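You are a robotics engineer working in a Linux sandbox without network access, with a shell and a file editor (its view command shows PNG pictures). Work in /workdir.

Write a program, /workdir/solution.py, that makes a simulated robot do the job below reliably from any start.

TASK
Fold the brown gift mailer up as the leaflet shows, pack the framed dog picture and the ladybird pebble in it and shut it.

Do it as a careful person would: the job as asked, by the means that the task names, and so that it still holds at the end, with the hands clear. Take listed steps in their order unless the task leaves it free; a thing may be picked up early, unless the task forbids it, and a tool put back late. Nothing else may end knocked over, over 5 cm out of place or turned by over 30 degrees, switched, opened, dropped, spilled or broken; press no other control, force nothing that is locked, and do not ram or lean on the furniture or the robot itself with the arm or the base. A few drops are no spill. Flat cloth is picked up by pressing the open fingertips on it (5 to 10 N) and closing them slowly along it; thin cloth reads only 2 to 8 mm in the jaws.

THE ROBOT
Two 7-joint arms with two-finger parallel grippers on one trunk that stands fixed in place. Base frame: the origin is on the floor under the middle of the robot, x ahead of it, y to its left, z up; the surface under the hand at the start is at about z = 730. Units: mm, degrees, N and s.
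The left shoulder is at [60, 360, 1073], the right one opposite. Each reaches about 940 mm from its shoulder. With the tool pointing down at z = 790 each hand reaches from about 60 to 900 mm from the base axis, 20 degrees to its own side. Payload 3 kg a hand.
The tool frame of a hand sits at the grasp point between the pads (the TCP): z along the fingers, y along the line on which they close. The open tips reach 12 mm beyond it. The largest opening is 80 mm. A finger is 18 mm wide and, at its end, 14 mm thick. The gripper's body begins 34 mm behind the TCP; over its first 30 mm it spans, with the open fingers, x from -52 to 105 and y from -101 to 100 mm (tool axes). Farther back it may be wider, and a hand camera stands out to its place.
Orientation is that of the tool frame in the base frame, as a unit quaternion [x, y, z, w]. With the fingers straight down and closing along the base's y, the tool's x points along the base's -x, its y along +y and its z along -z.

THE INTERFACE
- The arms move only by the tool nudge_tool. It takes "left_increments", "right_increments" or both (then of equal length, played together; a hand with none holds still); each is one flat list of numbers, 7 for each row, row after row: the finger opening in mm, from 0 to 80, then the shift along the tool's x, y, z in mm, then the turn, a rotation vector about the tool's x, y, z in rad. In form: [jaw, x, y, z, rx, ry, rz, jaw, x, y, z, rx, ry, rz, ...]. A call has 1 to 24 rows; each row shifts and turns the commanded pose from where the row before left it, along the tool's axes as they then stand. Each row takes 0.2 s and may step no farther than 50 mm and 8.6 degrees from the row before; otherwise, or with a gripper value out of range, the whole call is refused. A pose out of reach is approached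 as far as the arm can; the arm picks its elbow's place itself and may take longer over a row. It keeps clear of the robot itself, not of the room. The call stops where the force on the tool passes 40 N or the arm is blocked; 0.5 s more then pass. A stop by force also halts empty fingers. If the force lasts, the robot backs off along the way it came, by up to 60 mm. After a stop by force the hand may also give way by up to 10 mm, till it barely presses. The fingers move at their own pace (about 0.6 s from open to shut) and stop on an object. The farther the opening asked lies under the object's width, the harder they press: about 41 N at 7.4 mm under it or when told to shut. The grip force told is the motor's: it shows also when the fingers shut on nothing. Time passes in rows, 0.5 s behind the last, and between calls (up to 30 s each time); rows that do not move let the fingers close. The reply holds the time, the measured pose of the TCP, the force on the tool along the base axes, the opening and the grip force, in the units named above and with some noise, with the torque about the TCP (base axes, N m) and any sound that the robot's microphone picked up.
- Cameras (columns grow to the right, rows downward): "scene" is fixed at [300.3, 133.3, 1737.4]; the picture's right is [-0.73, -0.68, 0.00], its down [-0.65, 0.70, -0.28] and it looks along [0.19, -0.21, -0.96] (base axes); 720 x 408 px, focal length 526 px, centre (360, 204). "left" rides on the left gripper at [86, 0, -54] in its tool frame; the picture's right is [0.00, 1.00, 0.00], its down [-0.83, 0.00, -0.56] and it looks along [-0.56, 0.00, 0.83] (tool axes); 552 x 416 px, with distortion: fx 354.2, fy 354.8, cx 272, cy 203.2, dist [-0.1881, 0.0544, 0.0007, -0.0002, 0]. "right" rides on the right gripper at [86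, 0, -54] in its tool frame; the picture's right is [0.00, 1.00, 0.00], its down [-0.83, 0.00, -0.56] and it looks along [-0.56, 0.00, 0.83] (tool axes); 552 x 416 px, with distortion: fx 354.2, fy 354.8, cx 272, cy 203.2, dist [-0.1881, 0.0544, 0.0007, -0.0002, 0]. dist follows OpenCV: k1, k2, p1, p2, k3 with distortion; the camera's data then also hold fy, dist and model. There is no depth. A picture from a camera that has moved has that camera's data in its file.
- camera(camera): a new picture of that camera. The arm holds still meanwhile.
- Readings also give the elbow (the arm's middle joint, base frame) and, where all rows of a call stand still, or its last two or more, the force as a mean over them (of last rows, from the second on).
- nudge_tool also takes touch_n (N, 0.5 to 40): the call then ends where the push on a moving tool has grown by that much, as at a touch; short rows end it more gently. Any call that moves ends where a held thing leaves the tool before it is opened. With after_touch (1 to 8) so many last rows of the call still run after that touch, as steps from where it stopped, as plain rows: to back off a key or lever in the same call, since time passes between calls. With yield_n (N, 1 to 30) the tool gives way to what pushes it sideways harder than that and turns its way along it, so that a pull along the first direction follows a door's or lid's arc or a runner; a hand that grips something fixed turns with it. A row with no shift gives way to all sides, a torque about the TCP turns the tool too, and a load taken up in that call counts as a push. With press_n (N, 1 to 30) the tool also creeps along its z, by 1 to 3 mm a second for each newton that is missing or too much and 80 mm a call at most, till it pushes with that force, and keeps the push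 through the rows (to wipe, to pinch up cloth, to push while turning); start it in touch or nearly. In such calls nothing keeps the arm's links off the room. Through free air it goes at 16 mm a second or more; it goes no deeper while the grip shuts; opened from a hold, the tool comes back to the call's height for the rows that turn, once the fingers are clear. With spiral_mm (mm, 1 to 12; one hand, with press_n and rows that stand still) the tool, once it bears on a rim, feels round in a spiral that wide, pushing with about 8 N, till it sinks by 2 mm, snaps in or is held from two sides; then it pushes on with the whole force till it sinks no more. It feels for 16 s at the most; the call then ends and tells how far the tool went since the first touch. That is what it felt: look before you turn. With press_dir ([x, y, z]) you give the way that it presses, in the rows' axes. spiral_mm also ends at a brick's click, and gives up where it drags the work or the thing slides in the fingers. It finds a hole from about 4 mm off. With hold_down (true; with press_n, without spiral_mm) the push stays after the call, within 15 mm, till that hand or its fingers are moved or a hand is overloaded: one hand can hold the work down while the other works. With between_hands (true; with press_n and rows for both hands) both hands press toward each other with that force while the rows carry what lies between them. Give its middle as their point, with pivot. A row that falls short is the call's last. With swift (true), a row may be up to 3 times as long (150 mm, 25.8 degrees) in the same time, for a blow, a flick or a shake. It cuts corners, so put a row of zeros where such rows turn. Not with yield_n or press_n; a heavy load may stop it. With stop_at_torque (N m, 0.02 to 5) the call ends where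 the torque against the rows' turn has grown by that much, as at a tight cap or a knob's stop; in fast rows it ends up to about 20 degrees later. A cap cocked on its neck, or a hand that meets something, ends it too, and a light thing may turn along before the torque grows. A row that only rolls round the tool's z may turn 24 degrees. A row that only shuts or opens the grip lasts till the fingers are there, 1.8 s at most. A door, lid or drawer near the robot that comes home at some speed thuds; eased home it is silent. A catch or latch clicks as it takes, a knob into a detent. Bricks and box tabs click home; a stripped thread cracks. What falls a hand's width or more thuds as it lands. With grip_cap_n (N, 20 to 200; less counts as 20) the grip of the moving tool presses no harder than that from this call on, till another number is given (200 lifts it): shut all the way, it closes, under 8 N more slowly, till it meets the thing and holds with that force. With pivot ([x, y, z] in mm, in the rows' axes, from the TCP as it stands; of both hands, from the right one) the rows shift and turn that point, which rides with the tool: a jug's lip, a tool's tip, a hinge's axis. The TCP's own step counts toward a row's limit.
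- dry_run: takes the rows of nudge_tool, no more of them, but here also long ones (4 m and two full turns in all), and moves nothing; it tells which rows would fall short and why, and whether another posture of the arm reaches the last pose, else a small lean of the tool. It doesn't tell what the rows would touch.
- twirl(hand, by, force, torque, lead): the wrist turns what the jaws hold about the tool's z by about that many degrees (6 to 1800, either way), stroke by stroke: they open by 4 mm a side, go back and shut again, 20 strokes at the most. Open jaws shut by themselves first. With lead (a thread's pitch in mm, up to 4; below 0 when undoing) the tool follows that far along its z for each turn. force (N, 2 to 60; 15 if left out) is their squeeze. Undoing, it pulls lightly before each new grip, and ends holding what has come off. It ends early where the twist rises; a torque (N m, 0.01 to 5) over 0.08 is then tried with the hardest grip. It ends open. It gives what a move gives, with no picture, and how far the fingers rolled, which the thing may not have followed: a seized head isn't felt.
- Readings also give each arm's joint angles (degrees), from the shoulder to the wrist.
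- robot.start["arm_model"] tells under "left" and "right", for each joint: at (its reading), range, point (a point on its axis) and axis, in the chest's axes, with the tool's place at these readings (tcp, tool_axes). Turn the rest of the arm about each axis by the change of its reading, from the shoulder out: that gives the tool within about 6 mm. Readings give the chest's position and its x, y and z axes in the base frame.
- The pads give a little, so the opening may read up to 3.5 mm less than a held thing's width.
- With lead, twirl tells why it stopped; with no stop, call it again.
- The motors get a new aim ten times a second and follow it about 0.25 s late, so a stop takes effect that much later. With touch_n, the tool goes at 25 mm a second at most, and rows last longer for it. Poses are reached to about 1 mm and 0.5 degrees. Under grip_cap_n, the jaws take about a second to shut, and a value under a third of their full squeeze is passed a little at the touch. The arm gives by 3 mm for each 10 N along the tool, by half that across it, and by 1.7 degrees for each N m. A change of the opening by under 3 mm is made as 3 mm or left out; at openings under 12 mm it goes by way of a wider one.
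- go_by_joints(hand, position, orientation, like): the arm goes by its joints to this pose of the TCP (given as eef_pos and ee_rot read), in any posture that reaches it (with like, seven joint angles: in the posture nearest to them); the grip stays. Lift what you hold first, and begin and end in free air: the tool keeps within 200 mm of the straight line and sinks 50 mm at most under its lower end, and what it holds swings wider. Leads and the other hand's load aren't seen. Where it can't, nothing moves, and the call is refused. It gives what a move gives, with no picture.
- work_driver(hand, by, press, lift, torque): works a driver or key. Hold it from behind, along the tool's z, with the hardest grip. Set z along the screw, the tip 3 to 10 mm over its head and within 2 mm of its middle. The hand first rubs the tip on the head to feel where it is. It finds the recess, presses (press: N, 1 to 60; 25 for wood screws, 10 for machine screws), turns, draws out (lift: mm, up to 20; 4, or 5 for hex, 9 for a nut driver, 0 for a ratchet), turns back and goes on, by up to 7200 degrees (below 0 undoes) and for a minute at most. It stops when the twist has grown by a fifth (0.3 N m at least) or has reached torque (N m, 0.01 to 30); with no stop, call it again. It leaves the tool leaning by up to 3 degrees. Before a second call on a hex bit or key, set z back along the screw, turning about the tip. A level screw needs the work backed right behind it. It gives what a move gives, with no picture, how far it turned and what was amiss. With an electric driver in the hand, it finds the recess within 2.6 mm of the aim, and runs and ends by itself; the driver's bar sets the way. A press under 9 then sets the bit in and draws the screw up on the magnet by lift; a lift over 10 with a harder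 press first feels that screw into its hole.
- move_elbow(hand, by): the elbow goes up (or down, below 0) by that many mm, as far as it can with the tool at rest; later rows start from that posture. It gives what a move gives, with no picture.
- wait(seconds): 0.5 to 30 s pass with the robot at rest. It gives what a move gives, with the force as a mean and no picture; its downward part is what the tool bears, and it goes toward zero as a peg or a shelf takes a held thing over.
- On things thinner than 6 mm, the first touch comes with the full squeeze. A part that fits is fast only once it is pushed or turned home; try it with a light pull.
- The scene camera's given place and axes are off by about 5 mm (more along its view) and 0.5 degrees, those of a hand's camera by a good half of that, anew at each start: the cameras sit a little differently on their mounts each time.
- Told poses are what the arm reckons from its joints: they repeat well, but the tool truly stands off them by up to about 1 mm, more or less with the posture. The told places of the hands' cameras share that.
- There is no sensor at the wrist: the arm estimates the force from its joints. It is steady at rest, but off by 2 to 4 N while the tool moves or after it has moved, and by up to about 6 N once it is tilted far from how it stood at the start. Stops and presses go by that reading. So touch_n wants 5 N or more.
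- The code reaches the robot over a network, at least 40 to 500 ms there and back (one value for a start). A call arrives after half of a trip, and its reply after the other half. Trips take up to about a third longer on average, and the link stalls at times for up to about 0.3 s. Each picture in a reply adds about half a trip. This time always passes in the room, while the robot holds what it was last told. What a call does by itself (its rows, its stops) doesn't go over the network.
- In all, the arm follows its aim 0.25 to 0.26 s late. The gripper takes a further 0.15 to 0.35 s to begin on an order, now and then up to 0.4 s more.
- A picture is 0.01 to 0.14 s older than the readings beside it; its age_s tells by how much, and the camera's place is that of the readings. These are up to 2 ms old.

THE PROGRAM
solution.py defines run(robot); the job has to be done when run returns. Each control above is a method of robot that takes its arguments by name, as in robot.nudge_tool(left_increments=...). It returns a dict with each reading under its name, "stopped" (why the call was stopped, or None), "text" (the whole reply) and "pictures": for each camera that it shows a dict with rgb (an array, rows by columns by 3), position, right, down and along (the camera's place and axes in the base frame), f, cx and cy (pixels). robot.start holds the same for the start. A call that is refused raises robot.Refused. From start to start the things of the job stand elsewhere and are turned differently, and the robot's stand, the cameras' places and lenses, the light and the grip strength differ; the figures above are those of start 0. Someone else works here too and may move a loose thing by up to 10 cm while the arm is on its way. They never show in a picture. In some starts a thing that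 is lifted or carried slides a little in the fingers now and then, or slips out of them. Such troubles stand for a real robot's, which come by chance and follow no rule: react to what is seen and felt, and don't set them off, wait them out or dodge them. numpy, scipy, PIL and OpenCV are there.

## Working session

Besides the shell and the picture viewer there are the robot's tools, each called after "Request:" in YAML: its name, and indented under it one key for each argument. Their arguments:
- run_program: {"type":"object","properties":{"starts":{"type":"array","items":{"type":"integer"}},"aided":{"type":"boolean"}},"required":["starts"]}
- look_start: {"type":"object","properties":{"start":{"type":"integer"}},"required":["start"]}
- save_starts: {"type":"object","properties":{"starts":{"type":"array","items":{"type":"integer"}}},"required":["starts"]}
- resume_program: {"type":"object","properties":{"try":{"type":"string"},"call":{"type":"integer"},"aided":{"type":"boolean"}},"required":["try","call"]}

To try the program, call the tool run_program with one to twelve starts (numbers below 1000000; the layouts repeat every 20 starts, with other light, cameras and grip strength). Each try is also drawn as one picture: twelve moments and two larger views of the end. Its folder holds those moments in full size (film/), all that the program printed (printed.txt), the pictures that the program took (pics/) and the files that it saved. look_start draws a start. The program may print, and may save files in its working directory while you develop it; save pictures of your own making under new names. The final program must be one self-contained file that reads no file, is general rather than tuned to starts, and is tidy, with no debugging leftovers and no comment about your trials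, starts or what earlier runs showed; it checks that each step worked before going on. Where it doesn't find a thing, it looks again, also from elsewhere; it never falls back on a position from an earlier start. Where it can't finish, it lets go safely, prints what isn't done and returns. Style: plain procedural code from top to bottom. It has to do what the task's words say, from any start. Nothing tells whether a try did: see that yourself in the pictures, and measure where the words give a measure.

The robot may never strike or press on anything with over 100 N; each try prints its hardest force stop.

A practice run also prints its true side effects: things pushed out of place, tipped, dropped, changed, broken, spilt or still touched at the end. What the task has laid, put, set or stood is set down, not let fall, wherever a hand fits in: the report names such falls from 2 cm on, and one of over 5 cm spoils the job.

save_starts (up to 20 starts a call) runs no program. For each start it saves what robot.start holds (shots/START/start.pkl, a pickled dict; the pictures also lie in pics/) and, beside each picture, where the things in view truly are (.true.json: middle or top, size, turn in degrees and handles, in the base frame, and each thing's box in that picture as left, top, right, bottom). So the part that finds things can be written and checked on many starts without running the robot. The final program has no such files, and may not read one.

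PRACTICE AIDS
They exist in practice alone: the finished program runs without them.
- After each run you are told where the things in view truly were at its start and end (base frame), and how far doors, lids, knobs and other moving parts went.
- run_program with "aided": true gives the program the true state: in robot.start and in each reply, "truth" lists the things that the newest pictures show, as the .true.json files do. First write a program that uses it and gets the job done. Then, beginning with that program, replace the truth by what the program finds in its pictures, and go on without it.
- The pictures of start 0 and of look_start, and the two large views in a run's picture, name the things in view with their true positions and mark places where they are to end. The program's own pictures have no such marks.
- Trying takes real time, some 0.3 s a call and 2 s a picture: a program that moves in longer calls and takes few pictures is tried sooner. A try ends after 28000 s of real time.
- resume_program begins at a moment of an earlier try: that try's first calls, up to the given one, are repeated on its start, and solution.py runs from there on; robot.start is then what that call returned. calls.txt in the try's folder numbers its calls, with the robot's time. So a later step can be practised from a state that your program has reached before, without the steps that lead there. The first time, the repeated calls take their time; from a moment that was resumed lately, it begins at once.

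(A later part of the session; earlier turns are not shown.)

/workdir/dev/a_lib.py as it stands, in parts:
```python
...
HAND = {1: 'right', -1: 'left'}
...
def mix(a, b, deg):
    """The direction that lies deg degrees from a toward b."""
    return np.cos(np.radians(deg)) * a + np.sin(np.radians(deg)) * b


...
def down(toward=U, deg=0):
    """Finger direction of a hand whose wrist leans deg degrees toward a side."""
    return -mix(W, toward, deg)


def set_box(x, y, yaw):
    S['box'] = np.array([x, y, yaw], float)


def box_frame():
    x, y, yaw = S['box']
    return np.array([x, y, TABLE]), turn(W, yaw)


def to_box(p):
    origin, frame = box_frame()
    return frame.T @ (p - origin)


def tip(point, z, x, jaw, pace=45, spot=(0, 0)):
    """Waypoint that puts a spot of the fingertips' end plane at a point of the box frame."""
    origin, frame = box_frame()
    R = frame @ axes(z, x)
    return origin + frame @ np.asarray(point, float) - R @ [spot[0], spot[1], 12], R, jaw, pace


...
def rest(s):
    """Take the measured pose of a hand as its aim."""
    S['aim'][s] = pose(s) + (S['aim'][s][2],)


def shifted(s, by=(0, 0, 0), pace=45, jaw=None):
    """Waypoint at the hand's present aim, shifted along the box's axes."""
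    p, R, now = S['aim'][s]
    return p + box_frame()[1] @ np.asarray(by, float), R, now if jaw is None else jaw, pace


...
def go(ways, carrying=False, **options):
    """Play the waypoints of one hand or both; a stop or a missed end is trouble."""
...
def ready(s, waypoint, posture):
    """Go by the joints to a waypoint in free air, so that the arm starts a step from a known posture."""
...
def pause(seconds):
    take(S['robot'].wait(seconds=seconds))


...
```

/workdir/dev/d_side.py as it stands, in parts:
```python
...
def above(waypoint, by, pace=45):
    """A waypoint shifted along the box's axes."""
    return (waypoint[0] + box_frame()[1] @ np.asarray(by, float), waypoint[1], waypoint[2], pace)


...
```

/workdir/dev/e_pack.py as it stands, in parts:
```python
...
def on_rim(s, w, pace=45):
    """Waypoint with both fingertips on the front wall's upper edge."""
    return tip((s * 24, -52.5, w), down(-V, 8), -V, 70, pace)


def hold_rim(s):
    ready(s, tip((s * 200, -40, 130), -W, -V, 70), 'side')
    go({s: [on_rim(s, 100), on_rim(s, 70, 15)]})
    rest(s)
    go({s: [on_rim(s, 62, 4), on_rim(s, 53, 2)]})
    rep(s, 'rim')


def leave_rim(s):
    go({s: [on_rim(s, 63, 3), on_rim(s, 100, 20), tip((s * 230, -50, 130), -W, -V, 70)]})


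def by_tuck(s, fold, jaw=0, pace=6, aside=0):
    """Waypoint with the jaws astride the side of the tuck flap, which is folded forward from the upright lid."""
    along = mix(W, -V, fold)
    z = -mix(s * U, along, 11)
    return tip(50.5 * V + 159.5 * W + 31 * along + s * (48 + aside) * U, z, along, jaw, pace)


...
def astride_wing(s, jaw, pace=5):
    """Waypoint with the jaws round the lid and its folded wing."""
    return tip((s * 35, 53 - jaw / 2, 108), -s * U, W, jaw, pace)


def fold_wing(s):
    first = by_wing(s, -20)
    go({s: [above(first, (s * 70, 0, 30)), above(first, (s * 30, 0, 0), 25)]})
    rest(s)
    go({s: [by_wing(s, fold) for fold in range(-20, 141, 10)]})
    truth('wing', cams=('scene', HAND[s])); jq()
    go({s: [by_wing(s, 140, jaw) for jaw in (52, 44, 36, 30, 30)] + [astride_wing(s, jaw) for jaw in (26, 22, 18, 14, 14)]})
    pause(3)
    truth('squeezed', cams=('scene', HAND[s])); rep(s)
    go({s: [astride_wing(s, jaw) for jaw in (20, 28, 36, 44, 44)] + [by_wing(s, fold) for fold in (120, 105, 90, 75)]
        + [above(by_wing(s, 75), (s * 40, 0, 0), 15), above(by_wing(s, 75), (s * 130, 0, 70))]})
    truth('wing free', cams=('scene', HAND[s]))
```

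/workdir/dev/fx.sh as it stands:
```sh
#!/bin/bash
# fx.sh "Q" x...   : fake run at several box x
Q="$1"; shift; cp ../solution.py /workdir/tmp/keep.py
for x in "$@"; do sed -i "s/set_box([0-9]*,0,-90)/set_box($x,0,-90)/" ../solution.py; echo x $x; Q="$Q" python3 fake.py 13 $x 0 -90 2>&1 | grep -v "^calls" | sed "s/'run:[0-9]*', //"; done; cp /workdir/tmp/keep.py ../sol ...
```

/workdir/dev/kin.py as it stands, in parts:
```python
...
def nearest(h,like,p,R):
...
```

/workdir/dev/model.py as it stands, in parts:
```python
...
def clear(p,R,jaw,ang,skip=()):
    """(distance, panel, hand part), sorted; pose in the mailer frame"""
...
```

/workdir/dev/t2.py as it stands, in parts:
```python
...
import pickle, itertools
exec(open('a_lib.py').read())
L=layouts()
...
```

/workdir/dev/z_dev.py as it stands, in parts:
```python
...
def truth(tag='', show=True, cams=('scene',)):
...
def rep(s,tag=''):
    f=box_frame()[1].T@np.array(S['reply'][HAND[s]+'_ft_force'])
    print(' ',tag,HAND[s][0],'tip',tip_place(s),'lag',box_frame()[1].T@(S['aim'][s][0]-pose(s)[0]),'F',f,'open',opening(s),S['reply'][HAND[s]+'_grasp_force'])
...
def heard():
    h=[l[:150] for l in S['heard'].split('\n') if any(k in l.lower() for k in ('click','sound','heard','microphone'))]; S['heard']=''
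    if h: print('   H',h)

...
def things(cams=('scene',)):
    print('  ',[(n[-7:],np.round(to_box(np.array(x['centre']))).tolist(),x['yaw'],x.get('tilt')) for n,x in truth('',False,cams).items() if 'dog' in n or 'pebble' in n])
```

Request:
resume_program:
  try: "044_start13"
  call: 187
  aided: true

```text
start 13: the program ran to its end; ended at 494 s after 63 calls; force stops 0; side effects: gift box front is still touched; picture: runs/045_start13/film.png
truly, at the start (base frame, mm): brown gift mailer middle [452.0, -41.0, 731.0], turned -94.0 degrees; framed dog picture middle [523.0, -290.0, 738.0], turned -141.0 degrees; brown gift mailer inside top [456.0, -41.0, 733.0], turned -94.0 degrees; ladybird pebble middle [536.0, 242.0, 740.0], turned -96.0 degrees; brown gift mailer right inner wall middle [438.0, -218.0, 731.0], turned to -0.0 degrees (shut 90.0, open 0.0); brown gift mailer left lid wing middle [619.0, 40.0, 731.0], turned to 0.0 degrees (shut 90.0, open 0.0); brown gift mailer right wall top middle [441.0, -187.0, 731.0], turned to -0.0 degrees (shut 90.0, open 0.0); brown gift mailer left back ear middle [539.0, 55.0, 731.0], turned to 0.0 degrees (shut 90.0, open 0.0); brown gift mailer right outer wall middle [443.0, -154.0, 731.0], turned to -0.0 degrees (shut 90.0, open 0.0); brown gift mailer right back ear middle [523.0, -149.0, 731.0], turned to 0.0 degrees (shut 90.0, open 0.0); brown gift mailer left inner wall middle [465.0, 136.0, 731.0], turned to -0.0 degrees (shut 90.0, open 0.0); brown gift mailer left wall top middle [463.0, 104.0, 731.0], turned to -0.0 degrees (shut 90.0, open 0.0); brown gift mailer left outer wall middle [460.0, 72.0, 731.0], turned to -0.0 degrees (shut 90.0, open 0.0); brown gift mailer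 right lid wing middle [605.0, -146.0, 731.0], turned to 0.0 degrees (shut 90.0, open 0.0); brown gift mailer right front ear middle [365.0, -137.0, 731.0], turned to -0.0 degrees (shut 90.0, open 0.0); mailer leaflet middle [871.0, 3.0, 863.0], turned -89.0 degrees
truly, at the end (base frame, mm): brown gift mailer middle [440.0, 0.0, 732.0], turned -90.0 degrees; framed dog picture middle [443.0, -23.0, 741.0], turned -177.0 degrees; brown gift mailer inside top [444.0, 0.0, 733.0], turned -90.0 degrees; ladybird pebble middle [428.0, 24.0, 743.0], turned -2.0 degrees; brown gift mailer front wall middle [388.0, 0.0, 761.0], turned to 90.3 degrees (shut 90.0, open 0.0); brown gift mailer right front ear middle [410.0, -80.0, 759.0], turned to 89.4 degrees (shut 90.0, open 0.0); brown gift mailer right wall top middle [439.0, -80.0, 791.0], turned to 90.0 degrees (shut 90.0, open 0.0); brown gift mailer right inner wall middle [439.0, -77.0, 762.0], turned to 89.3 degrees (shut 90.0, open 0.0); brown gift mailer right outer wall middle [439.0, -84.0, 761.0], turned to 89.5 degrees (shut 90.0, open 0.0); brown gift mailer right lid wing middle [472.0, -83.0, 840.0], turned to 60.0 degrees (shut 90.0, open 0.0); brown gift mailer lid middle [491.0, -1.0, 840.0], turned to 2.0 degrees (shut 90.0, open 0.0); brown gift mailer back wall middle [491.0, -1.0, 761.0], turned to 89.2 degrees (shut 90.0, open 0.0); brown gift mailer left wall top middle [440.0, 80.0, 791.0], turned to 83.5 degrees (shut 90.0, open 0.0); brown gift mailer left inner wall middle [440.0, 76.0, 763.0], turned to 95.7 degrees (shut 90.0, open 0.0); brown gift mailer left outer wall middle [440.0, 83.0, 761.0], turned to 89.6 degrees (shut 90.0, open 0.0); brown gift mailer tuck flap middle [467.0,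 0.0, 903.0], turned to 60.2 degrees (shut 90.0, open 0.0)
truly, parts that move: brown gift mailer right inner wall turns from 90 (shut) to 0 (open) degrees: -0 at the start, -0.1 to 106.7 on the way, 89.3 at the end; brown gift mailer left lid wing turns from 90 (shut) to 0 (open) degrees: 0 at the start, -0.1 to 163.6 on the way, 163.5 at the end; brown gift mailer right wall top turns from 90 (shut) to 0 (open) degrees: -0 at the start, -0 to 90.9 on the way, 90 at the end; brown gift mailer left back ear turns from 90 (shut) to 0 (open) degrees: 0 at the start, 0 to 89.4 on the way, 89.4 at the end; brown gift mailer right outer wall turns from 90 (shut) to 0 (open) degrees: -0 at the start, -0 to 90.5 on the way, 89.5 at the end; brown gift mailer right back ear turns from 90 (shut) to 0 (open) degrees: 0 at the start, 0 to 91.1 on the way, 89.4 at the end; brown gift mailer left inner wall turns from 90 (shut) to 0 (open) degrees: -0 at the start, -0 to 95.7 on the way, 95.7 at the end; brown gift mailer left wall top turns from 90 (shut) to 0 (open) degrees: -0 at the start, -0 to 84.7 on the way, 83.5 at the end
.6] lag [ 0.2 -0.2  0.4] F [1.9 1.6 0.9] open 38.8 29.8
  free T ([439.0, 0.0, 731.0], -90.0, 0) back=89 front=89 Lfrontear=89 Linner=95 Louter=90 Lwalltop=84 lid=2 Rfrontear=89 Rinner=88 Router=90 Rwalltop=91
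   [('picture', [23.0, 4.0, 11.0], -177.0, 0), (' pebble', [-24.0, -11.0, 13.0], -2.0, 0)]
  rim l tip [-24.7 -51.2  60.4] lag [ 0.7 -1.3 -7.4] F [-5.   2.  17.7] open 69.4 0.0
  tuck r tip [ 47.6  48.4 190.4] lag [0.4 1.  0.1] F [-0.  -2.5  0.1] open 2.6 29.7
  q [ 38  19   4 144 -33  13  74] [ 28  16 -12 139 102  76  24]
  tuck T ([440.0, -1.0, 731.0], -90.0, 0) back=89 front=90 Lbackear=89 Linner=95 Louter=90 Lwalltop=84 lid=4 Rfrontear=89 Rinner=88 Rlidwing=-8 Router=90 Rwalltop=91 tuckflap=107
   r tip [ 48.   20.1 149.8] lag [-0.   1.3 -1. ] F [ 0.2 -4.6  7.5] open 2.8 29.8
  q [ 39  19   4 144 -33  13  74] [ 32  28 -16 145 120  96 -98]
  wing T ([440.0, -1.0, 731.0], -90.0, 0) back=90 front=90 Lbackear=89 Lfrontear=89 Linner=95 Louter=90 Lwalltop=84 Rlidwing=141 Router=90 Rwalltop=91 tuckflap=60
  q [ 39  19   4 144 -33  13  74] [ 24  37 -11 130 107  93  15]
  squeezed T ([440.0, -1.0, 732.0], -90.0, 0) back=90 front=90 Lfrontear=89 Linner=95 Louter=90 Lwalltop=84 lid=2 Rlidwing=164 Rwalltop=90 tuckflap=60
   r tip [ 35.6  45.8 107.6] lag [-0.6  0.2  0.4] F [ 2.  -2.5  2.4] open 14.2 0.9
  wing free T ([440.0, -1.0, 732.0], -90.0, 0) back=89 front=90 Lfrontear=89 Linner=96 Louter=90 Lwalltop=84 lid=2 Rlidwing=60 Router=90 Rwalltop=90 tuckflap=60
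  rim r tip [ 23.9 -51.8  60.2] lag [ 0.1 -0.7 -7.2] F [ 3.3 -3.9 18.9] open 69.7 0.4
  wing T ([439.0, 0.0, 731.0], -90.0, 0) back=90 front=91 Lfrontear=90 Linner=96 Llidwing=139 Louter=90 Lwalltop=84 Rfrontear=89 Rinner=89 Rlidwing=60 Router=90 Rwalltop=90 tuckflap=60
  q [ 25  37 -12 130 107  93  15] [ 39  19   4 144 -32  13  74]
  squeezed T ([440.0, 0.0, 732.0], -90.0, 0) back=90 front=90 Linner=96 Llidwing=164 Lwalltop=84 Rfrontear=89 Rinner=89 Rlidwing=60 Router=90 Rwalltop=90 tuckflap=60
   l tip [-34.9  46.4 108.3] lag [-0.1 -0.4 -0.4] F [0.9 2.5 2. ] open 14.2 0.7
  wing free T ([440.0, 0.0, 732.0], -90.0, 0) back=89 front=90 Lfrontear=89 Linner=96 Louter=90 Lwalltop=84 lid=2 Rfrontear=89 Rinner=89 Rlidwing=60 Router=90 Rwalltop=90 tuckflap=60
   T ([440.0, 0.0, 732.0], -90.0, 0) back=89 front=90 Lfrontear=89 Linner=96 Louter=90 Lwalltop=84 lid=2 Rfrontear=89 Rinner=89 Rlidwing=60 Router=90 Rwalltop=90
   [('picture', [23.0, 4.0, 11.0], -177.0, 0), (' pebble', [-24.0, -11.0, 13.0], -2.0, 0)]
```

```bash
cd /workdir/runs/045_start13; head -8 printed.txt | cut -c1-150; ls pics | grep png | tr '\n' ' '; python3 - <<'E'
import cv2,glob,numpy as np
f=[p for p in sorted(glob.glob('pics/*.png')) if 'scene' not in p][-12:]
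ims=[cv2.resize(cv2.imread(p),(400,301)) for p in f]
for m,p in zip(ims,f): cv2.putText(m,p[5:-4],(5,20),0,0.6,(0,255,0),2)
while len(ims)%4: ims.append(ims[0]*0)
cv2.imwrite('/workdir/tmp/a.png',np.vstack([np.hstack(ims[i:i+4]) for i in range(0,len(ims),4)]))
E
```

```text
  grip r tip [297.8  74.7   4.4] lag [-0.2 -0.   0.1] F [-1.4  0.4  0.2] open 55.2 30.0
  carry T ([439.0, 0.0, 731.0], -90.0, 0) back=89 front=89 Louter=90 Lwalltop=84 lid=2 Rfrontear=89 Rinner=88 Router=90 Rwalltop=91
  low r tip [19.8 -9.5 17.5] lag [-0.3 -0.6  1. ] F [-0.1 -2.4 -1.4] open 55.2 30.1
  free T ([439.0, 0.0, 731.0], -90.0, 0) back=89 front=89 Lfrontear=89 Linner=95 Louter=90 Lwalltop=84 lid=2 Rfrontear=89 Rinner=88 Router=90 Rwalltop
  grip l tip [-242.8   96.8    4.3] lag [0.8 0.2 0.2] F [ 2.3 -0.1 -0.2] open 38.8 30.1
  carry T ([439.0, 0.0, 731.0], -90.0, 0) back=89 front=89 Lfrontear=89 Linner=95 Louter=90 Lwalltop=84 lid=2 Rfrontear=89 Router=90 Rwalltop=91
  low l tip [-27.7  -9.8  20.6] lag [ 0.2 -0.2  0.4] F [1.9 1.6 0.9] open 38.8 29.8
  free T ([439.0, 0.0, 731.0], -90.0, 0) back=89 front=89 Lfrontear=89 Linner=95 Louter=90 Lwalltop=84 lid=2 Rfrontear=89 Rinner=88 Router=90 Rwalltop
230_scene.png 236_right.png 239_right.png 247_left.png 250_left.png 252_scene.png 253_left.png 263_scene.png 264_right.png 268_scene.png 269_right.png 272_scene.png 273_right.png 275_scene.png 276_right.png 285_scene.png 286_left.png 289_scene.png 290_left.png 292_scene.png 293_left.png 294_scene.png 295_scene.png 
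```

View /workdir/tmp/a.png

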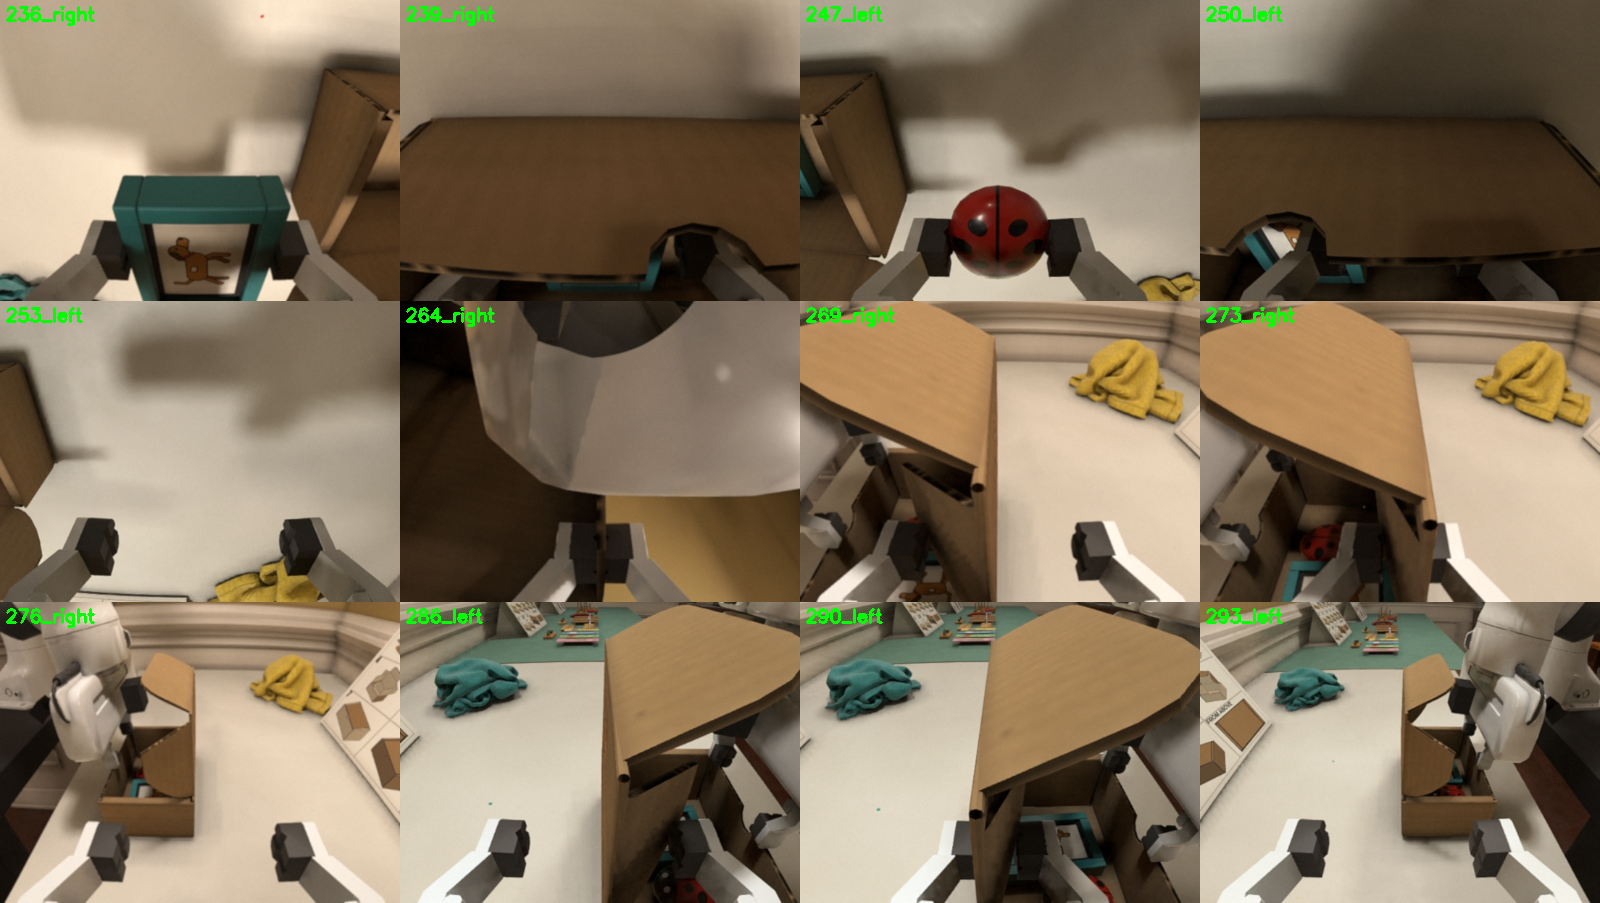

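```bash
cd /workdir/dev; sed -n 205,250p ../runs/045_start13/calls.txt | awk '{printf "%s:%s:%s ", $1,$2,substr($4,1,3)}'; echo; python3 - <<'E'
s=open('e_pack.py').read()
a=s.index("    go({s: [astride_wing(s, jaw) for jaw in (20, 28")
s=s[:a]+'''    go({s: [astride_wing(s, jaw) for jaw in (18, 22, 22, 22)] + [above(astride_wing(s, 22), (s * 55, 0, 0), 8),
                                                                above(astride_wing(s, 22), (s * 170, 0, 60))]})
    truth('wing free', cams=('scene', HAND[s]))


def behind_box(gap, w=50, u=0, pace=45):
    """Waypoint with both fingertips behind the back wall."""
    return tip((u, 53.5 + gap, w), down(V, 40), V, 80, pace, (-9, 0))


def back_up(s):
    ready(s, behind_box(25, 130, s * 250), 'behind')
    go({s: [behind_box(25, 90, s * 100), behind_box(20)]})
    rest(s)
    go({s: [behind_box(0, pace=5)]})


def on_lid(s, point, pace=8):
    """Waypoint with the shut fingers' rear corner at a point, turned so that the palm reaches over the lid."""
    return tip(np.asarray(point) - s * 22 * U, -W, mix(-V, s * U, 30), 0, pace, (-8, -s * 12))


def shut_lid(s):
    way = []
    for lid, tuck in ((3, 62), (8, 85), (20, 94), (42, 96), (50, 104), (56, 111), (61, 110), (65, 107)):
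        way.append(on_lid(s, 52.5 * V + 60.5 * W + 99.5 * mix(W, -V, lid) + 40 * mix(W, -V, lid + tuck)
                          + 1.5 * mix(W, -V, lid + tuck - 90)))
    go({s: [tip((s * 10, -60, 215), -W, mix(-V, s * U, 30), 0), above(way[0], 35 * W), above(way[0], 8 * W, 15)]})
    rest(s)
    for i in (2, 4, 6, 8):
        go({s: way[i - 2:i]})
        truth(str(i), cams=('scene', HAND[s])); rep(s)
    go({s: [on_lid(s, (0, -56, 62), 4), on_lid(s, (0, -57, 52), 4)]})
    truth('palm', cams=('scene', HAND[s])); rep(s)
    go({s: [on_lid(s, (0, -65, 22), 5), on_lid(s, (0, -65, 13), 2)]})
    pause(3)
    truth('home', cams=('scene', HAND[s])); rep(s); heard()
    go({s: [on_lid(s, (0, -67, 25), 3), on_lid(s, (0, -75, 110), 20), tip((s * 200, -40, 160), -W, -V, 80)]})
    go({-s: [behind_box(20, pace=8), behind_box(25, 130), behind_box(25, 130, -s * 250)]})
    truth('end', cams=('scene', HAND[s]))
    pause(10)
    truth('end', cams=('scene', HAND[s])); things()
'''
open('e_pack.py','w').write(s)
s=open('a_lib.py').read()
s=s.replace("    'home':","    'behind': (0, 20, 10, 130, 0, 80, -150),\n    'home':")
open('a_lib.py','w').write(s)
E
cat > r1.py <<'E'
def test(robot):
    set_box(439.5,0,-90)
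    go({-1:[shifted(-1,(0,0,3),3)]}); rest(-1); go({-1:[on_rim(-1,62,3),on_rim(-1,53,2)]})
    fold_wing(1)
    ready(1,tip((260,0,170),-W,-V,70),'side')
    leave_rim(-1)
    hold_rim(1)
    ready(-1,by_tuck(-1,2,60,45,170),'level')
    fold_wing(-1)
    back_up(-1)
    leave_rim(1)
    shut_lid(1)
E
./mk.sh a_lib.py c_fold.py d_side.py e_pack.py z_dev.py r1.py; cat > t6.py <<'E'
from kin import *
G={}; exec(open('/workdir/solution.py').read(),G); globals().update({k:v for k,v in G.items() if k[0]!='_'})
set_box(440,0,-90)
for s in (1,-1):
    p,R=on_lid(s,(0,0,0))[:2]; c=np.array([to_box(p+R@[a,b,12]) for a in (-9,9) for b in (-14,14)]); print(c.round(1).tolist())
print(nearest('right',(25,15,-32,140,82,83,25),*by_tuck(1,2,60,45,140)[:2])[0].round())
E
python3 t6.py; V=1 ./fx.sh "39 19 4 144 -33 13 74 25 15 -30 140 85 83 25" 440 485; python3 opt.py left back_up 0
```

```text
205:411.2:nud 206:411.3:cam 207:414.1:nud 208:414.3:cam 209:414.5:cam 210:416.6:go_ 211:418.5:nud 212:420.6:nud 213:423.4:go_ 214:424.7:nud 215:427.3:nud 216:431.6:nud 217:436.3:wai 218:436.5:cam 219:436.7:cam 220:442.5:nud 221:444.0:nud 222:448.5:nud 223:448.6:cam 224:448.9:cam 225:452.4:nud 226:456.1:wai 227:456.2:cam 228:456.5:cam 229:460.6:nud 230:460.8:cam 231:461.1:cam 232:464.1:go_ 233:467.0:nud 234:468.1:go_ 235:470.0:nud 236:472.3:nud 237:475.1:go_ 238:476.8:nud 239:481.3:nud 240:481.5:cam 241:481.8:cam 242:485.2:nud 243:488.9:wai 244:489.1:cam 245:489.4:cam 246:493.4:nud 247:493.5:cam 248:493.8:cam 249:494.1:cam 250:494.3:cam 
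[[-20.8, 1.9, 0.0], [-45.0, -12.1, 0.0], [-11.8, -13.7, 0.0], [-36.0, -27.7, 0.0]]
[[45.0, -12.1, 0.0], [20.8, 1.9, 0.0], [36.0, -27.7, 0.0], [11.8, -13.7, 0.0]]
[ 25.  17. -29. 141.  86.  89.  22.]
x 440
call 5 ['test:629', 'fold_wing:544'] {'hands': (4, 7, 'Lbody-Rbody')}
call 6 ['test:629', 'fold_wing:547'] {'hands': (4, 2, 'Lbody-Rbody')}
call 7 joints right [ 14 -10   1 157   0  32  15] swing 87 dev 98 gap [142.  92.] low 107 (999,)
call 9 joints right [ 18  -5   7 161   2  24  24] swing 10 dev 2 gap [244. 226.] low 130 (999,)
call 12 joints left [ 22  18 -31 140  83  91  21] swing 81 dev 85 gap [122.  51.] low 101 (999,)
call 15 ['test:634', 'fold_wing:544'] {'hands': (4, 7, 'Lbody-Rbody')}
call 16 ['test:634', 'fold_wing:547'] {'hands': (4, 1, 'Lbody-Rbody')}
call 17 joints left [  -2   31   14  108    1   82 -168] swing 184 dev 75 gap [200. 111.] low 45 (999,)
call 21 ['test:637', 'shut_lid:574'] {'arms': (-28, 10, '')}
call 22 ['test:637', 'shut_lid:577'] {'arms': (-28, 1, '')}
call 23 ['test:637', 'shut_lid:577'] {'arms': (-13, 1, '')}
call 24 ['test:637', 'shut_lid:577'] {'arms': (26, 1, '')}
call 25 ['test:637', 'shut_lid:577'] {'arms': (28, 1, '')}
call 26 ['test:637', 'shut_lid:579'] {'arms': (37, 1, '')}
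  q [ 39  20   4 144 -33  12  74] [ 28  38 -14 130 108  94  15]
  q [ 27  38 -14 130 108  94  15] [ 35  20   7 144 -36  13  77]
x 485
call 5 ['test:629', 'fold_wing:544'] {'hands': (4, 7, 'Lbody-Rbody')}
call 6 ['test:629', 'fold_wing:547'] {'hands': (4, 2, 'Lbody-Rbody')}
call 7 joints right [ 14 -10   1 157   0  32  15] swing 87 dev 98 gap [142.  92.] low 107 (999,)
call 9 joints right [ 18  -5   7 161   2  24  24] swing 10 dev 2 gap [244. 226.] low 130 (999,)
call 12 joints left [ 22  18 -31 140  83  91  21] swing 81 dev 85 gap [122.  51.] low 101 (999,)
call 15 ['test:634', 'fold_wing:544'] {'hands': (4, 7, 'Lbody-Rbody')}
call 16 ['test:634', 'fold_wing:547'] {'hands': (4, 1, 'Lbody-Rbody')}
call 17 joints left [  -2   31   14  108    1   82 -168] swing 184 dev 75 gap [200. 111.] low 45 (999,)
call 21 ['test:637', 'shut_lid:574'] {'arms': (-28, 10, '')}
call 22 ['test:637', 'shut_lid:577'] {'arms': (-28, 1, '')}
call 23 ['test:637', 'shut_lid:577'] {'arms': (-13, 1, '')}
call 24 ['test:637', 'shut_lid:577'] {'arms': (26, 1, '')}
call 25 ['test:637', 'shut_lid:577'] {'arms': (28, 1, '')}
call 26 ['test:637', 'shut_lid:579'] {'arms': (37, 1, '')}
  q [ 39  20   4 144 -33  12  74] [ 28  38 -14 130 108  94  15]
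  q [ 27  38 -14 130 108  94  15] [ 35  20   7 144 -36  13  77]
x 440 poses 33 cands 12
  -16 [ -31   40   46  107  -17   84 -154] margin 36 j2 wall 24 gap -2 jump 6
  -27 [ -11   32   23  108   -4   82 -165] margin 43 j2 wall 83 gap -23 jump 6
  -35 [  11   30   -1  108    7   82 -173] margin 35 j7 wall 138 gap -39 jump 6
  -49 [  34   33  -26  107   18   84 -182] margin 27 j7 wall 147 gap -67 jump 6
x 485 poses 33 cands 12
  -16 [ -31   40   46  107  -17   84 -154] margin 36 j2 wall 24 gap -2 jump 6
  -27 [ -11   32   23  108   -4   82 -165] margin 43 j2 wall 83 gap -23 jump 6
  -35 [  11   30   -1  108    7   82 -173] margin 35 j7 wall 138 gap -39 jump 6
  -49 [  34   33  -26  107   18   84 -182] margin 27 j7 wall 147 gap -67 jump 6
```

```bash
cd /workdir/dev; python3 - <<'E'
s=open('e_pack.py').read()
a=s.index("def behind_box("); b=s.index("def on_lid(")
s=s[:a]+'''def behind_box(s, gap, w=40, u=0, pace=45):
    """Waypoint with both fingertips behind the back wall, the wrist leaning back and to its own side."""
    z = -mix(mix(W, s * U, 28), V, 40)
    return tip((s * u, 53.5 + gap, w), z, V, 56, pace, (-9, 0))


def back_up(s):
    ready(s, behind_box(s, 25, 130, 200), 'behind')
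    go({s: [behind_box(s, 25, 70, 80), behind_box(s, 20)]})
    rest(s)
    go({s: [behind_box(s, 0, pace=5)]})


'''+s[b:]
s=s.replace("[behind_box(20, pace=8), behind_box(25, 130), behind_box(25, 130, -s * 250)]","[behind_box(-s, 20, pace=8), behind_box(-s, 25, 130, 60), behind_box(-s, 25, 150, 200)]")
open('e_pack.py','w').write(s)
E
./mk.sh a_lib.py c_fold.py d_side.py e_pack.py z_dev.py r1.py;  ./fx.sh "39 19 4 144 -33 13 74 25 15 -30 140 85 83 25" 440 485 | grep -v fold_wing; python3 opt.py left back_up 0; cat > t6.py <<'E'
from kin import *
import model
G={}; exec(open('/workdir/solution.py').read(),G); globals().update({k:v for k,v in G.items() if k[0]!='_'})
set_box(440,0,-90); o,M=box_frame()
ang=dict(front=90,back=89,lid=2,tuck=60,wingR=92,wingL=92,**{k+n:90 for k in ('fear','bear','outer','top','inner') for n in 'RL'})
p,R=behind_box(-1,0)[:2]; print([c for c in model.clear(M.T@(p-o),M.T@R,56,ang)][:8])
E
python3 t6.py
```

```text
x 440
call 17 joints left [ -11   33   21  109   17   79 -189] swing 205 dev 58 gap [198. 109.] low 40 (999,)
call 18 ['test:636', 'back_up:560'] {'left table': (6, 5, '')}
call 19 ['test:636', 'back_up:562'] {'left table': (6, 1, '')}
call 21 ['test:638', 'shut_lid:575'] {'arms': (18, 8, '')}
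call 22 ['test:638', 'shut_lid:578'] {'arms': (18, 1, '')}
call 23 ['test:638', 'shut_lid:578'] {'arms': (32, 1, '')}
call 29 ['test:638', 'shut_lid:586'] {'left table': (6, 3, '')}
  q [ 39  20   4 144 -33  12  74] [ 28  38 -14 130 108  94  15]
  q [ 27  38 -14 130 108  94  15] [ 35  20   7 144 -36  13  77]
x 485
call 17 joints left [ -11   33   21  109   17   79 -189] swing 205 dev 58 gap [198. 109.] low 40 (999,)
call 18 ['test:636', 'back_up:560'] {'left table': (6, 5, '')}
call 19 ['test:636', 'back_up:562'] {'left table': (6, 1, '')}
call 21 ['test:638', 'shut_lid:575'] {'arms': (18, 8, '')}
call 22 ['test:638', 'shut_lid:578'] {'arms': (18, 1, '')}
call 23 ['test:638', 'shut_lid:578'] {'arms': (32, 1, '')}
call 29 ['test:638', 'shut_lid:586'] {'left table': (6, 3, '')}
  q [ 39  20   4 144 -33  12  74] [ 28  38 -14 130 108  94  15]
  q [ 27  38 -14 130 108  94  15] [ 35  20   7 144 -36  13  77]
x 440 poses 30 cands 8
    4 [ -32   41   45  110    3   76 -178] margin 31 j7 wall 16 gap 38 jump 4
   -5 [ -12   33   22  109   17   79 -188] margin 20 j7 wall 77 gap 19 jump 4
  -13 [  10   31   -2  108   28   83 -197] margin 12 j7 wall 131 gap 4 jump 4
  -27 [  32   35  -26  107   38   89 -204] margin 4 j7 wall 147 gap -24 jump 4
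x 485 poses 30 cands 8
    4 [ -32   41   45  110    3   76 -178] margin 31 j7 wall 16 gap 38 jump 4
   -5 [ -12   33   22  109   17   79 -188] margin 20 j7 wall 77 gap 19 jump 4
  -13 [  10   31   -2  108   28   83 -197] margin 12 j7 wall 131 gap 4 jump 4
  -27 [  32   35  -26  107   38   89 -204] margin 4 j7 wall 147 gap -24 jump 4
[(-0.3, 'lid', 'tip+'), (-0.2, 'back', 'tip+'), (0.2, 'back', 'tip-'), (3.2, 'lid', 'block'), (5.7, 'table', ''), (10.5, 'lid', 'fing+'), (10.7, 'back', 'fing-'), (12.3, 'back', 'fing+')]
```

```bash
cd /workdir/dev; ls -la; wc -l *.py; cat mk.sh; cat a_lib.py
```

```text
total 120
drwxr-xr-x 3 agent agent 4096 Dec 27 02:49 .
drwxr-xr-x 8 agent agent 4096 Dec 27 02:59 ..
-rw-r--r-- 1 agent agent 6129 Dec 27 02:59 a_lib.py
-rw-r--r-- 1 agent agent 5908 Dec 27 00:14 c_fold.py
-rw-r--r-- 1 agent agent 6432 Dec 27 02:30 d_side.py
-rw-r--r-- 1 agent agent 5758 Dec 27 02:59 e_pack.py
-rw-r--r-- 1 agent agent 5428 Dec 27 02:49 fake.py
-rw-r--r-- 1 agent agent  800 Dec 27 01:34 fam.py
-rwxr-xr-x 1 agent agent  342 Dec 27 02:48 fx.sh
-rw-r--r-- 1 agent agent 5655 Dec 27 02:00 kin.py
-rwxr-xr-x 1 agent agent   55 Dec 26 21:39 mk.sh
-rw-r--r-- 1 agent agent 2508 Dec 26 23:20 model.py
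drwxr-xr-x 2 agent agent 4096 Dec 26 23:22 old
-rw-r--r-- 1 agent agent 2132 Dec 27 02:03 opt.py
-rw-r--r-- 1 agent agent  343 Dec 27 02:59 r1.py
-rw-r--r-- 1 agent agent  910 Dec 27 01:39 r2.py
-rw-r--r-- 1 agent agent  622 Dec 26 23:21 t1.py
-rw-r--r-- 1 agent agent 1097 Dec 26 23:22 t2.py
-rw-r--r-- 1 agent agent  660 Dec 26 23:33 t3.py
-rw-r--r-- 1 agent agent  808 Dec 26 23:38 t4.py
-rw-r--r-- 1 agent agent  694 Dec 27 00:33 t5.py
-rw-r--r-- 1 agent agent  393 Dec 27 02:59 t6.py
-rw-r--r-- 1 agent agent  965 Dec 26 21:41 vis.py
-rw-r--r-- 1 agent agent 2065 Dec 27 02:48 z_dev.py
  194 a_lib.py
  119 c_fold.py
  142 d_side.py
  134 e_pack.py
   84 fake.py
   14 fam.py
  112 kin.py
   46 model.py
   37 opt.py
   12 r1.py
   18 r2.py
   13 t1.py
   22 t2.py
   15 t3.py
   13 t4.py
   13 t5.py
    6 t6.py
   19 vis.py
   37 z_dev.py
 1050 total
#!/bin/bash
cd /workdir/dev; cat "$@" > ../solution.py
import re

import cv2
import numpy as np
from scipy.spatial.transform import Rotation

TABLE = 730.0
HAND = {1: 'right', -1: 'left'}
U, V, W = np.eye(3)
S = {}

# Joint angles from which each kind of step stays clear of the joints' ends and of the other arm.
POSTURE = {
    'side': (20, 0, 10, 155, 0, 25, 30),
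    'wall': (0, 0, 38, 155, -12, 20, -40),
    'level': (25, 15, -32, 140, 82, 83, 25),
    'behind': (0, 20, 10, 130, 0, 80, -150),
    'home': (10, 0, 0, 135, 0, 45, 10),
}

# Width between the jaws, grip's offset from the middle, place across the box and the fingertips' height there.
THINGS = {
    'picture': dict(width=56, offset=12, u=19.5, w=18.5),
    'pebble': dict(width=40, offset=0, u=-27.5, w=21),
}


class Trouble(Exception):
    """A step did not go as it should."""


# ---------------------------------------------------------------- geometry

def unit(v):
    v = np.asarray(v, float)
    return v / np.linalg.norm(v)


def turn(axis, deg):
    return Rotation.from_rotvec(unit(axis) * np.radians(deg)).as_matrix()


def mix(a, b, deg):
    """The direction that lies deg degrees from a toward b."""
    return np.cos(np.radians(deg)) * a + np.sin(np.radians(deg)) * b


def axes(z, x):
    """Tool axes with the fingers along z and the camera toward x."""
    z = unit(z)
    x = unit(x - z * np.dot(x, z))
    return np.column_stack([x, np.cross(z, x), z])


def down(toward=U, deg=0):
    """Finger direction of a hand whose wrist leans deg degrees toward a side."""
    return -mix(W, toward, deg)


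def set_box(x, y, yaw):
    S['box'] = np.array([x, y, yaw], float)


def box_frame():
    x, y, yaw = S['box']
    return np.array([x, y, TABLE]), turn(W, yaw)


def to_box(p):
    origin, frame = box_frame()
    return frame.T @ (p - origin)


def tip(point, z, x, jaw, pace=45, spot=(0, 0)):
    """Waypoint that puts a spot of the fingertips' end plane at a point of the box frame."""
    origin, frame = box_frame()
    R = frame @ axes(z, x)
    return origin + frame @ np.asarray(point, float) - R @ [spot[0], spot[1], 12], R, jaw, pace


def against(point, normal, z, x, jaw, pace, finger):
    """Waypoint at which the finger on the side `finger` touches a face with this outward normal."""
    R = axes(z, x)
    lean_x, lean_y = np.clip(-4 * (normal @ R[:, :2]), -1, 1)
    middle = np.sign(finger @ R[:, 1]) * (jaw / 2 + 7)
    return tip(point, z, x, jaw, pace, (8 * lean_x, middle + 7 * lean_y))


# ---------------------------------------------------------------- moving

def take(reply):
    S['reply'] = reply
    return reply


def pose(s):
    reply = S['reply']
    return np.array(reply[HAND[s] + '_eef_pos'], float), Rotation.from_quat(reply[HAND[s] + '_ee_rot']).as_matrix()


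def tip_place(s):
    p, R = pose(s)
    return to_box(p + 12 * R[:, 2])


def lag(s):
    """How far a hand stands off its aim, along the box's axes."""
    return box_frame()[1].T @ (pose(s)[0] - S['aim'][s][0])


def opening(s):
    return S['reply'][HAND[s] + '_opening']


def rest(s):
    """Take the measured pose of a hand as its aim."""
    S['aim'][s] = pose(s) + (S['aim'][s][2],)


def shifted(s, by=(0, 0, 0), pace=45, jaw=None):
    """Waypoint at the hand's present aim, shifted along the box's axes."""
    p, R, now = S['aim'][s]
    return p + box_frame()[1] @ np.asarray(by, float), R, now if jaw is None else jaw, pace


def cut(s, way):
    """Cut a list of waypoints into one pose for each row."""
    p, R, _ = S['aim'][s]
    poses = []
    for p1, R1, jaw, pace in way:
        spin = Rotation.from_matrix(R.T @ R1).as_rotvec()
        n = max(np.linalg.norm(p1 - p) / pace, np.degrees(np.linalg.norm(spin)) / np.clip(pace, 3, 8.3))
        n = max(1, int(np.ceil(n - 1e-6)))
        poses += [(p + (p1 - p) * i / n, R @ Rotation.from_rotvec(spin * i / n).as_matrix(), jaw) for i in range(1, n + 1)]
        p, R = p1, R1
    return poses


def rows(s, poses):
    p, R, _ = S['aim'][s]
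    flat = []
    for p1, R1, jaw in poses:
        flat += [jaw, *(R.T @ (p1 - p)), *Rotation.from_matrix(R.T @ R1).as_rotvec()]
        p, R = p1, R1
    return [float(value) for value in flat]


def go(ways, carrying=False, **options):
    """Play the waypoints of one hand or both; a stop or a missed end is trouble."""
    plan = {s: cut(s, way) for s, way in ways.items()}
    n = max(len(poses) for poses in plan.values())
    plan = {s: (poses + poses[-1:] * n)[:n] for s, poses in plan.items()}
    for first in range(0, n, 24):
        part = {s: poses[first:first + 24] for s, poses in plan.items()}
        reply = take(S['robot'].nudge_tool(**{HAND[s] + '_increments': rows(s, part[s]) for s in part}, **options))
        S['heard'] += reply['text']
        S['aim'].update({s: part[s][-1] for s in part})
        stop = reply['stopped']
        if stop or any(np.linalg.norm(lag(s)) > 16 for s in part):
            aims = dict(S['aim'])
            for s in HAND:
                rest(s)
            if carrying or 'left the tool' not in str(stop):
                raise Trouble(stop or 'a hand fell short')
            row = re.search(r'row (\d+)', stop)
            done = min(first + (int(row.group(1)) if row else 24), n) - 1
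            return go({s: [p + (45,) for p in (plan[s][done:] if s in plan else [aims[s]])] for s in HAND}, **options)


def ready(s, waypoint, posture):
    """Go by the joints to a waypoint in free air, so that the arm starts a step from a known posture."""
    p, R = waypoint[:2]
    try:
        take(S['robot'].go_by_joints(hand=HAND[s], position=p.tolist(), orientation=Rotation.from_matrix(R).as_quat().tolist(),
                                     like=list(POSTURE[posture])))
        rest(s)
    except S['robot'].Refused:
        go({s: [waypoint]})


def home(s):
    """Waypoint high up on the hand's own side."""
    return np.array([480, -s * 270, TABLE + 260]), axes(-W, -U), S['aim'][s][2], 45


def pause(seconds):
    take(S['robot'].wait(seconds=seconds))


def begin(robot):
    S.update(robot=robot, reply=robot.start, heard='')
    S['aim'] = {s: pose(s) + (float(np.clip(opening(s), 0, 80)),) for s in HAND}
```

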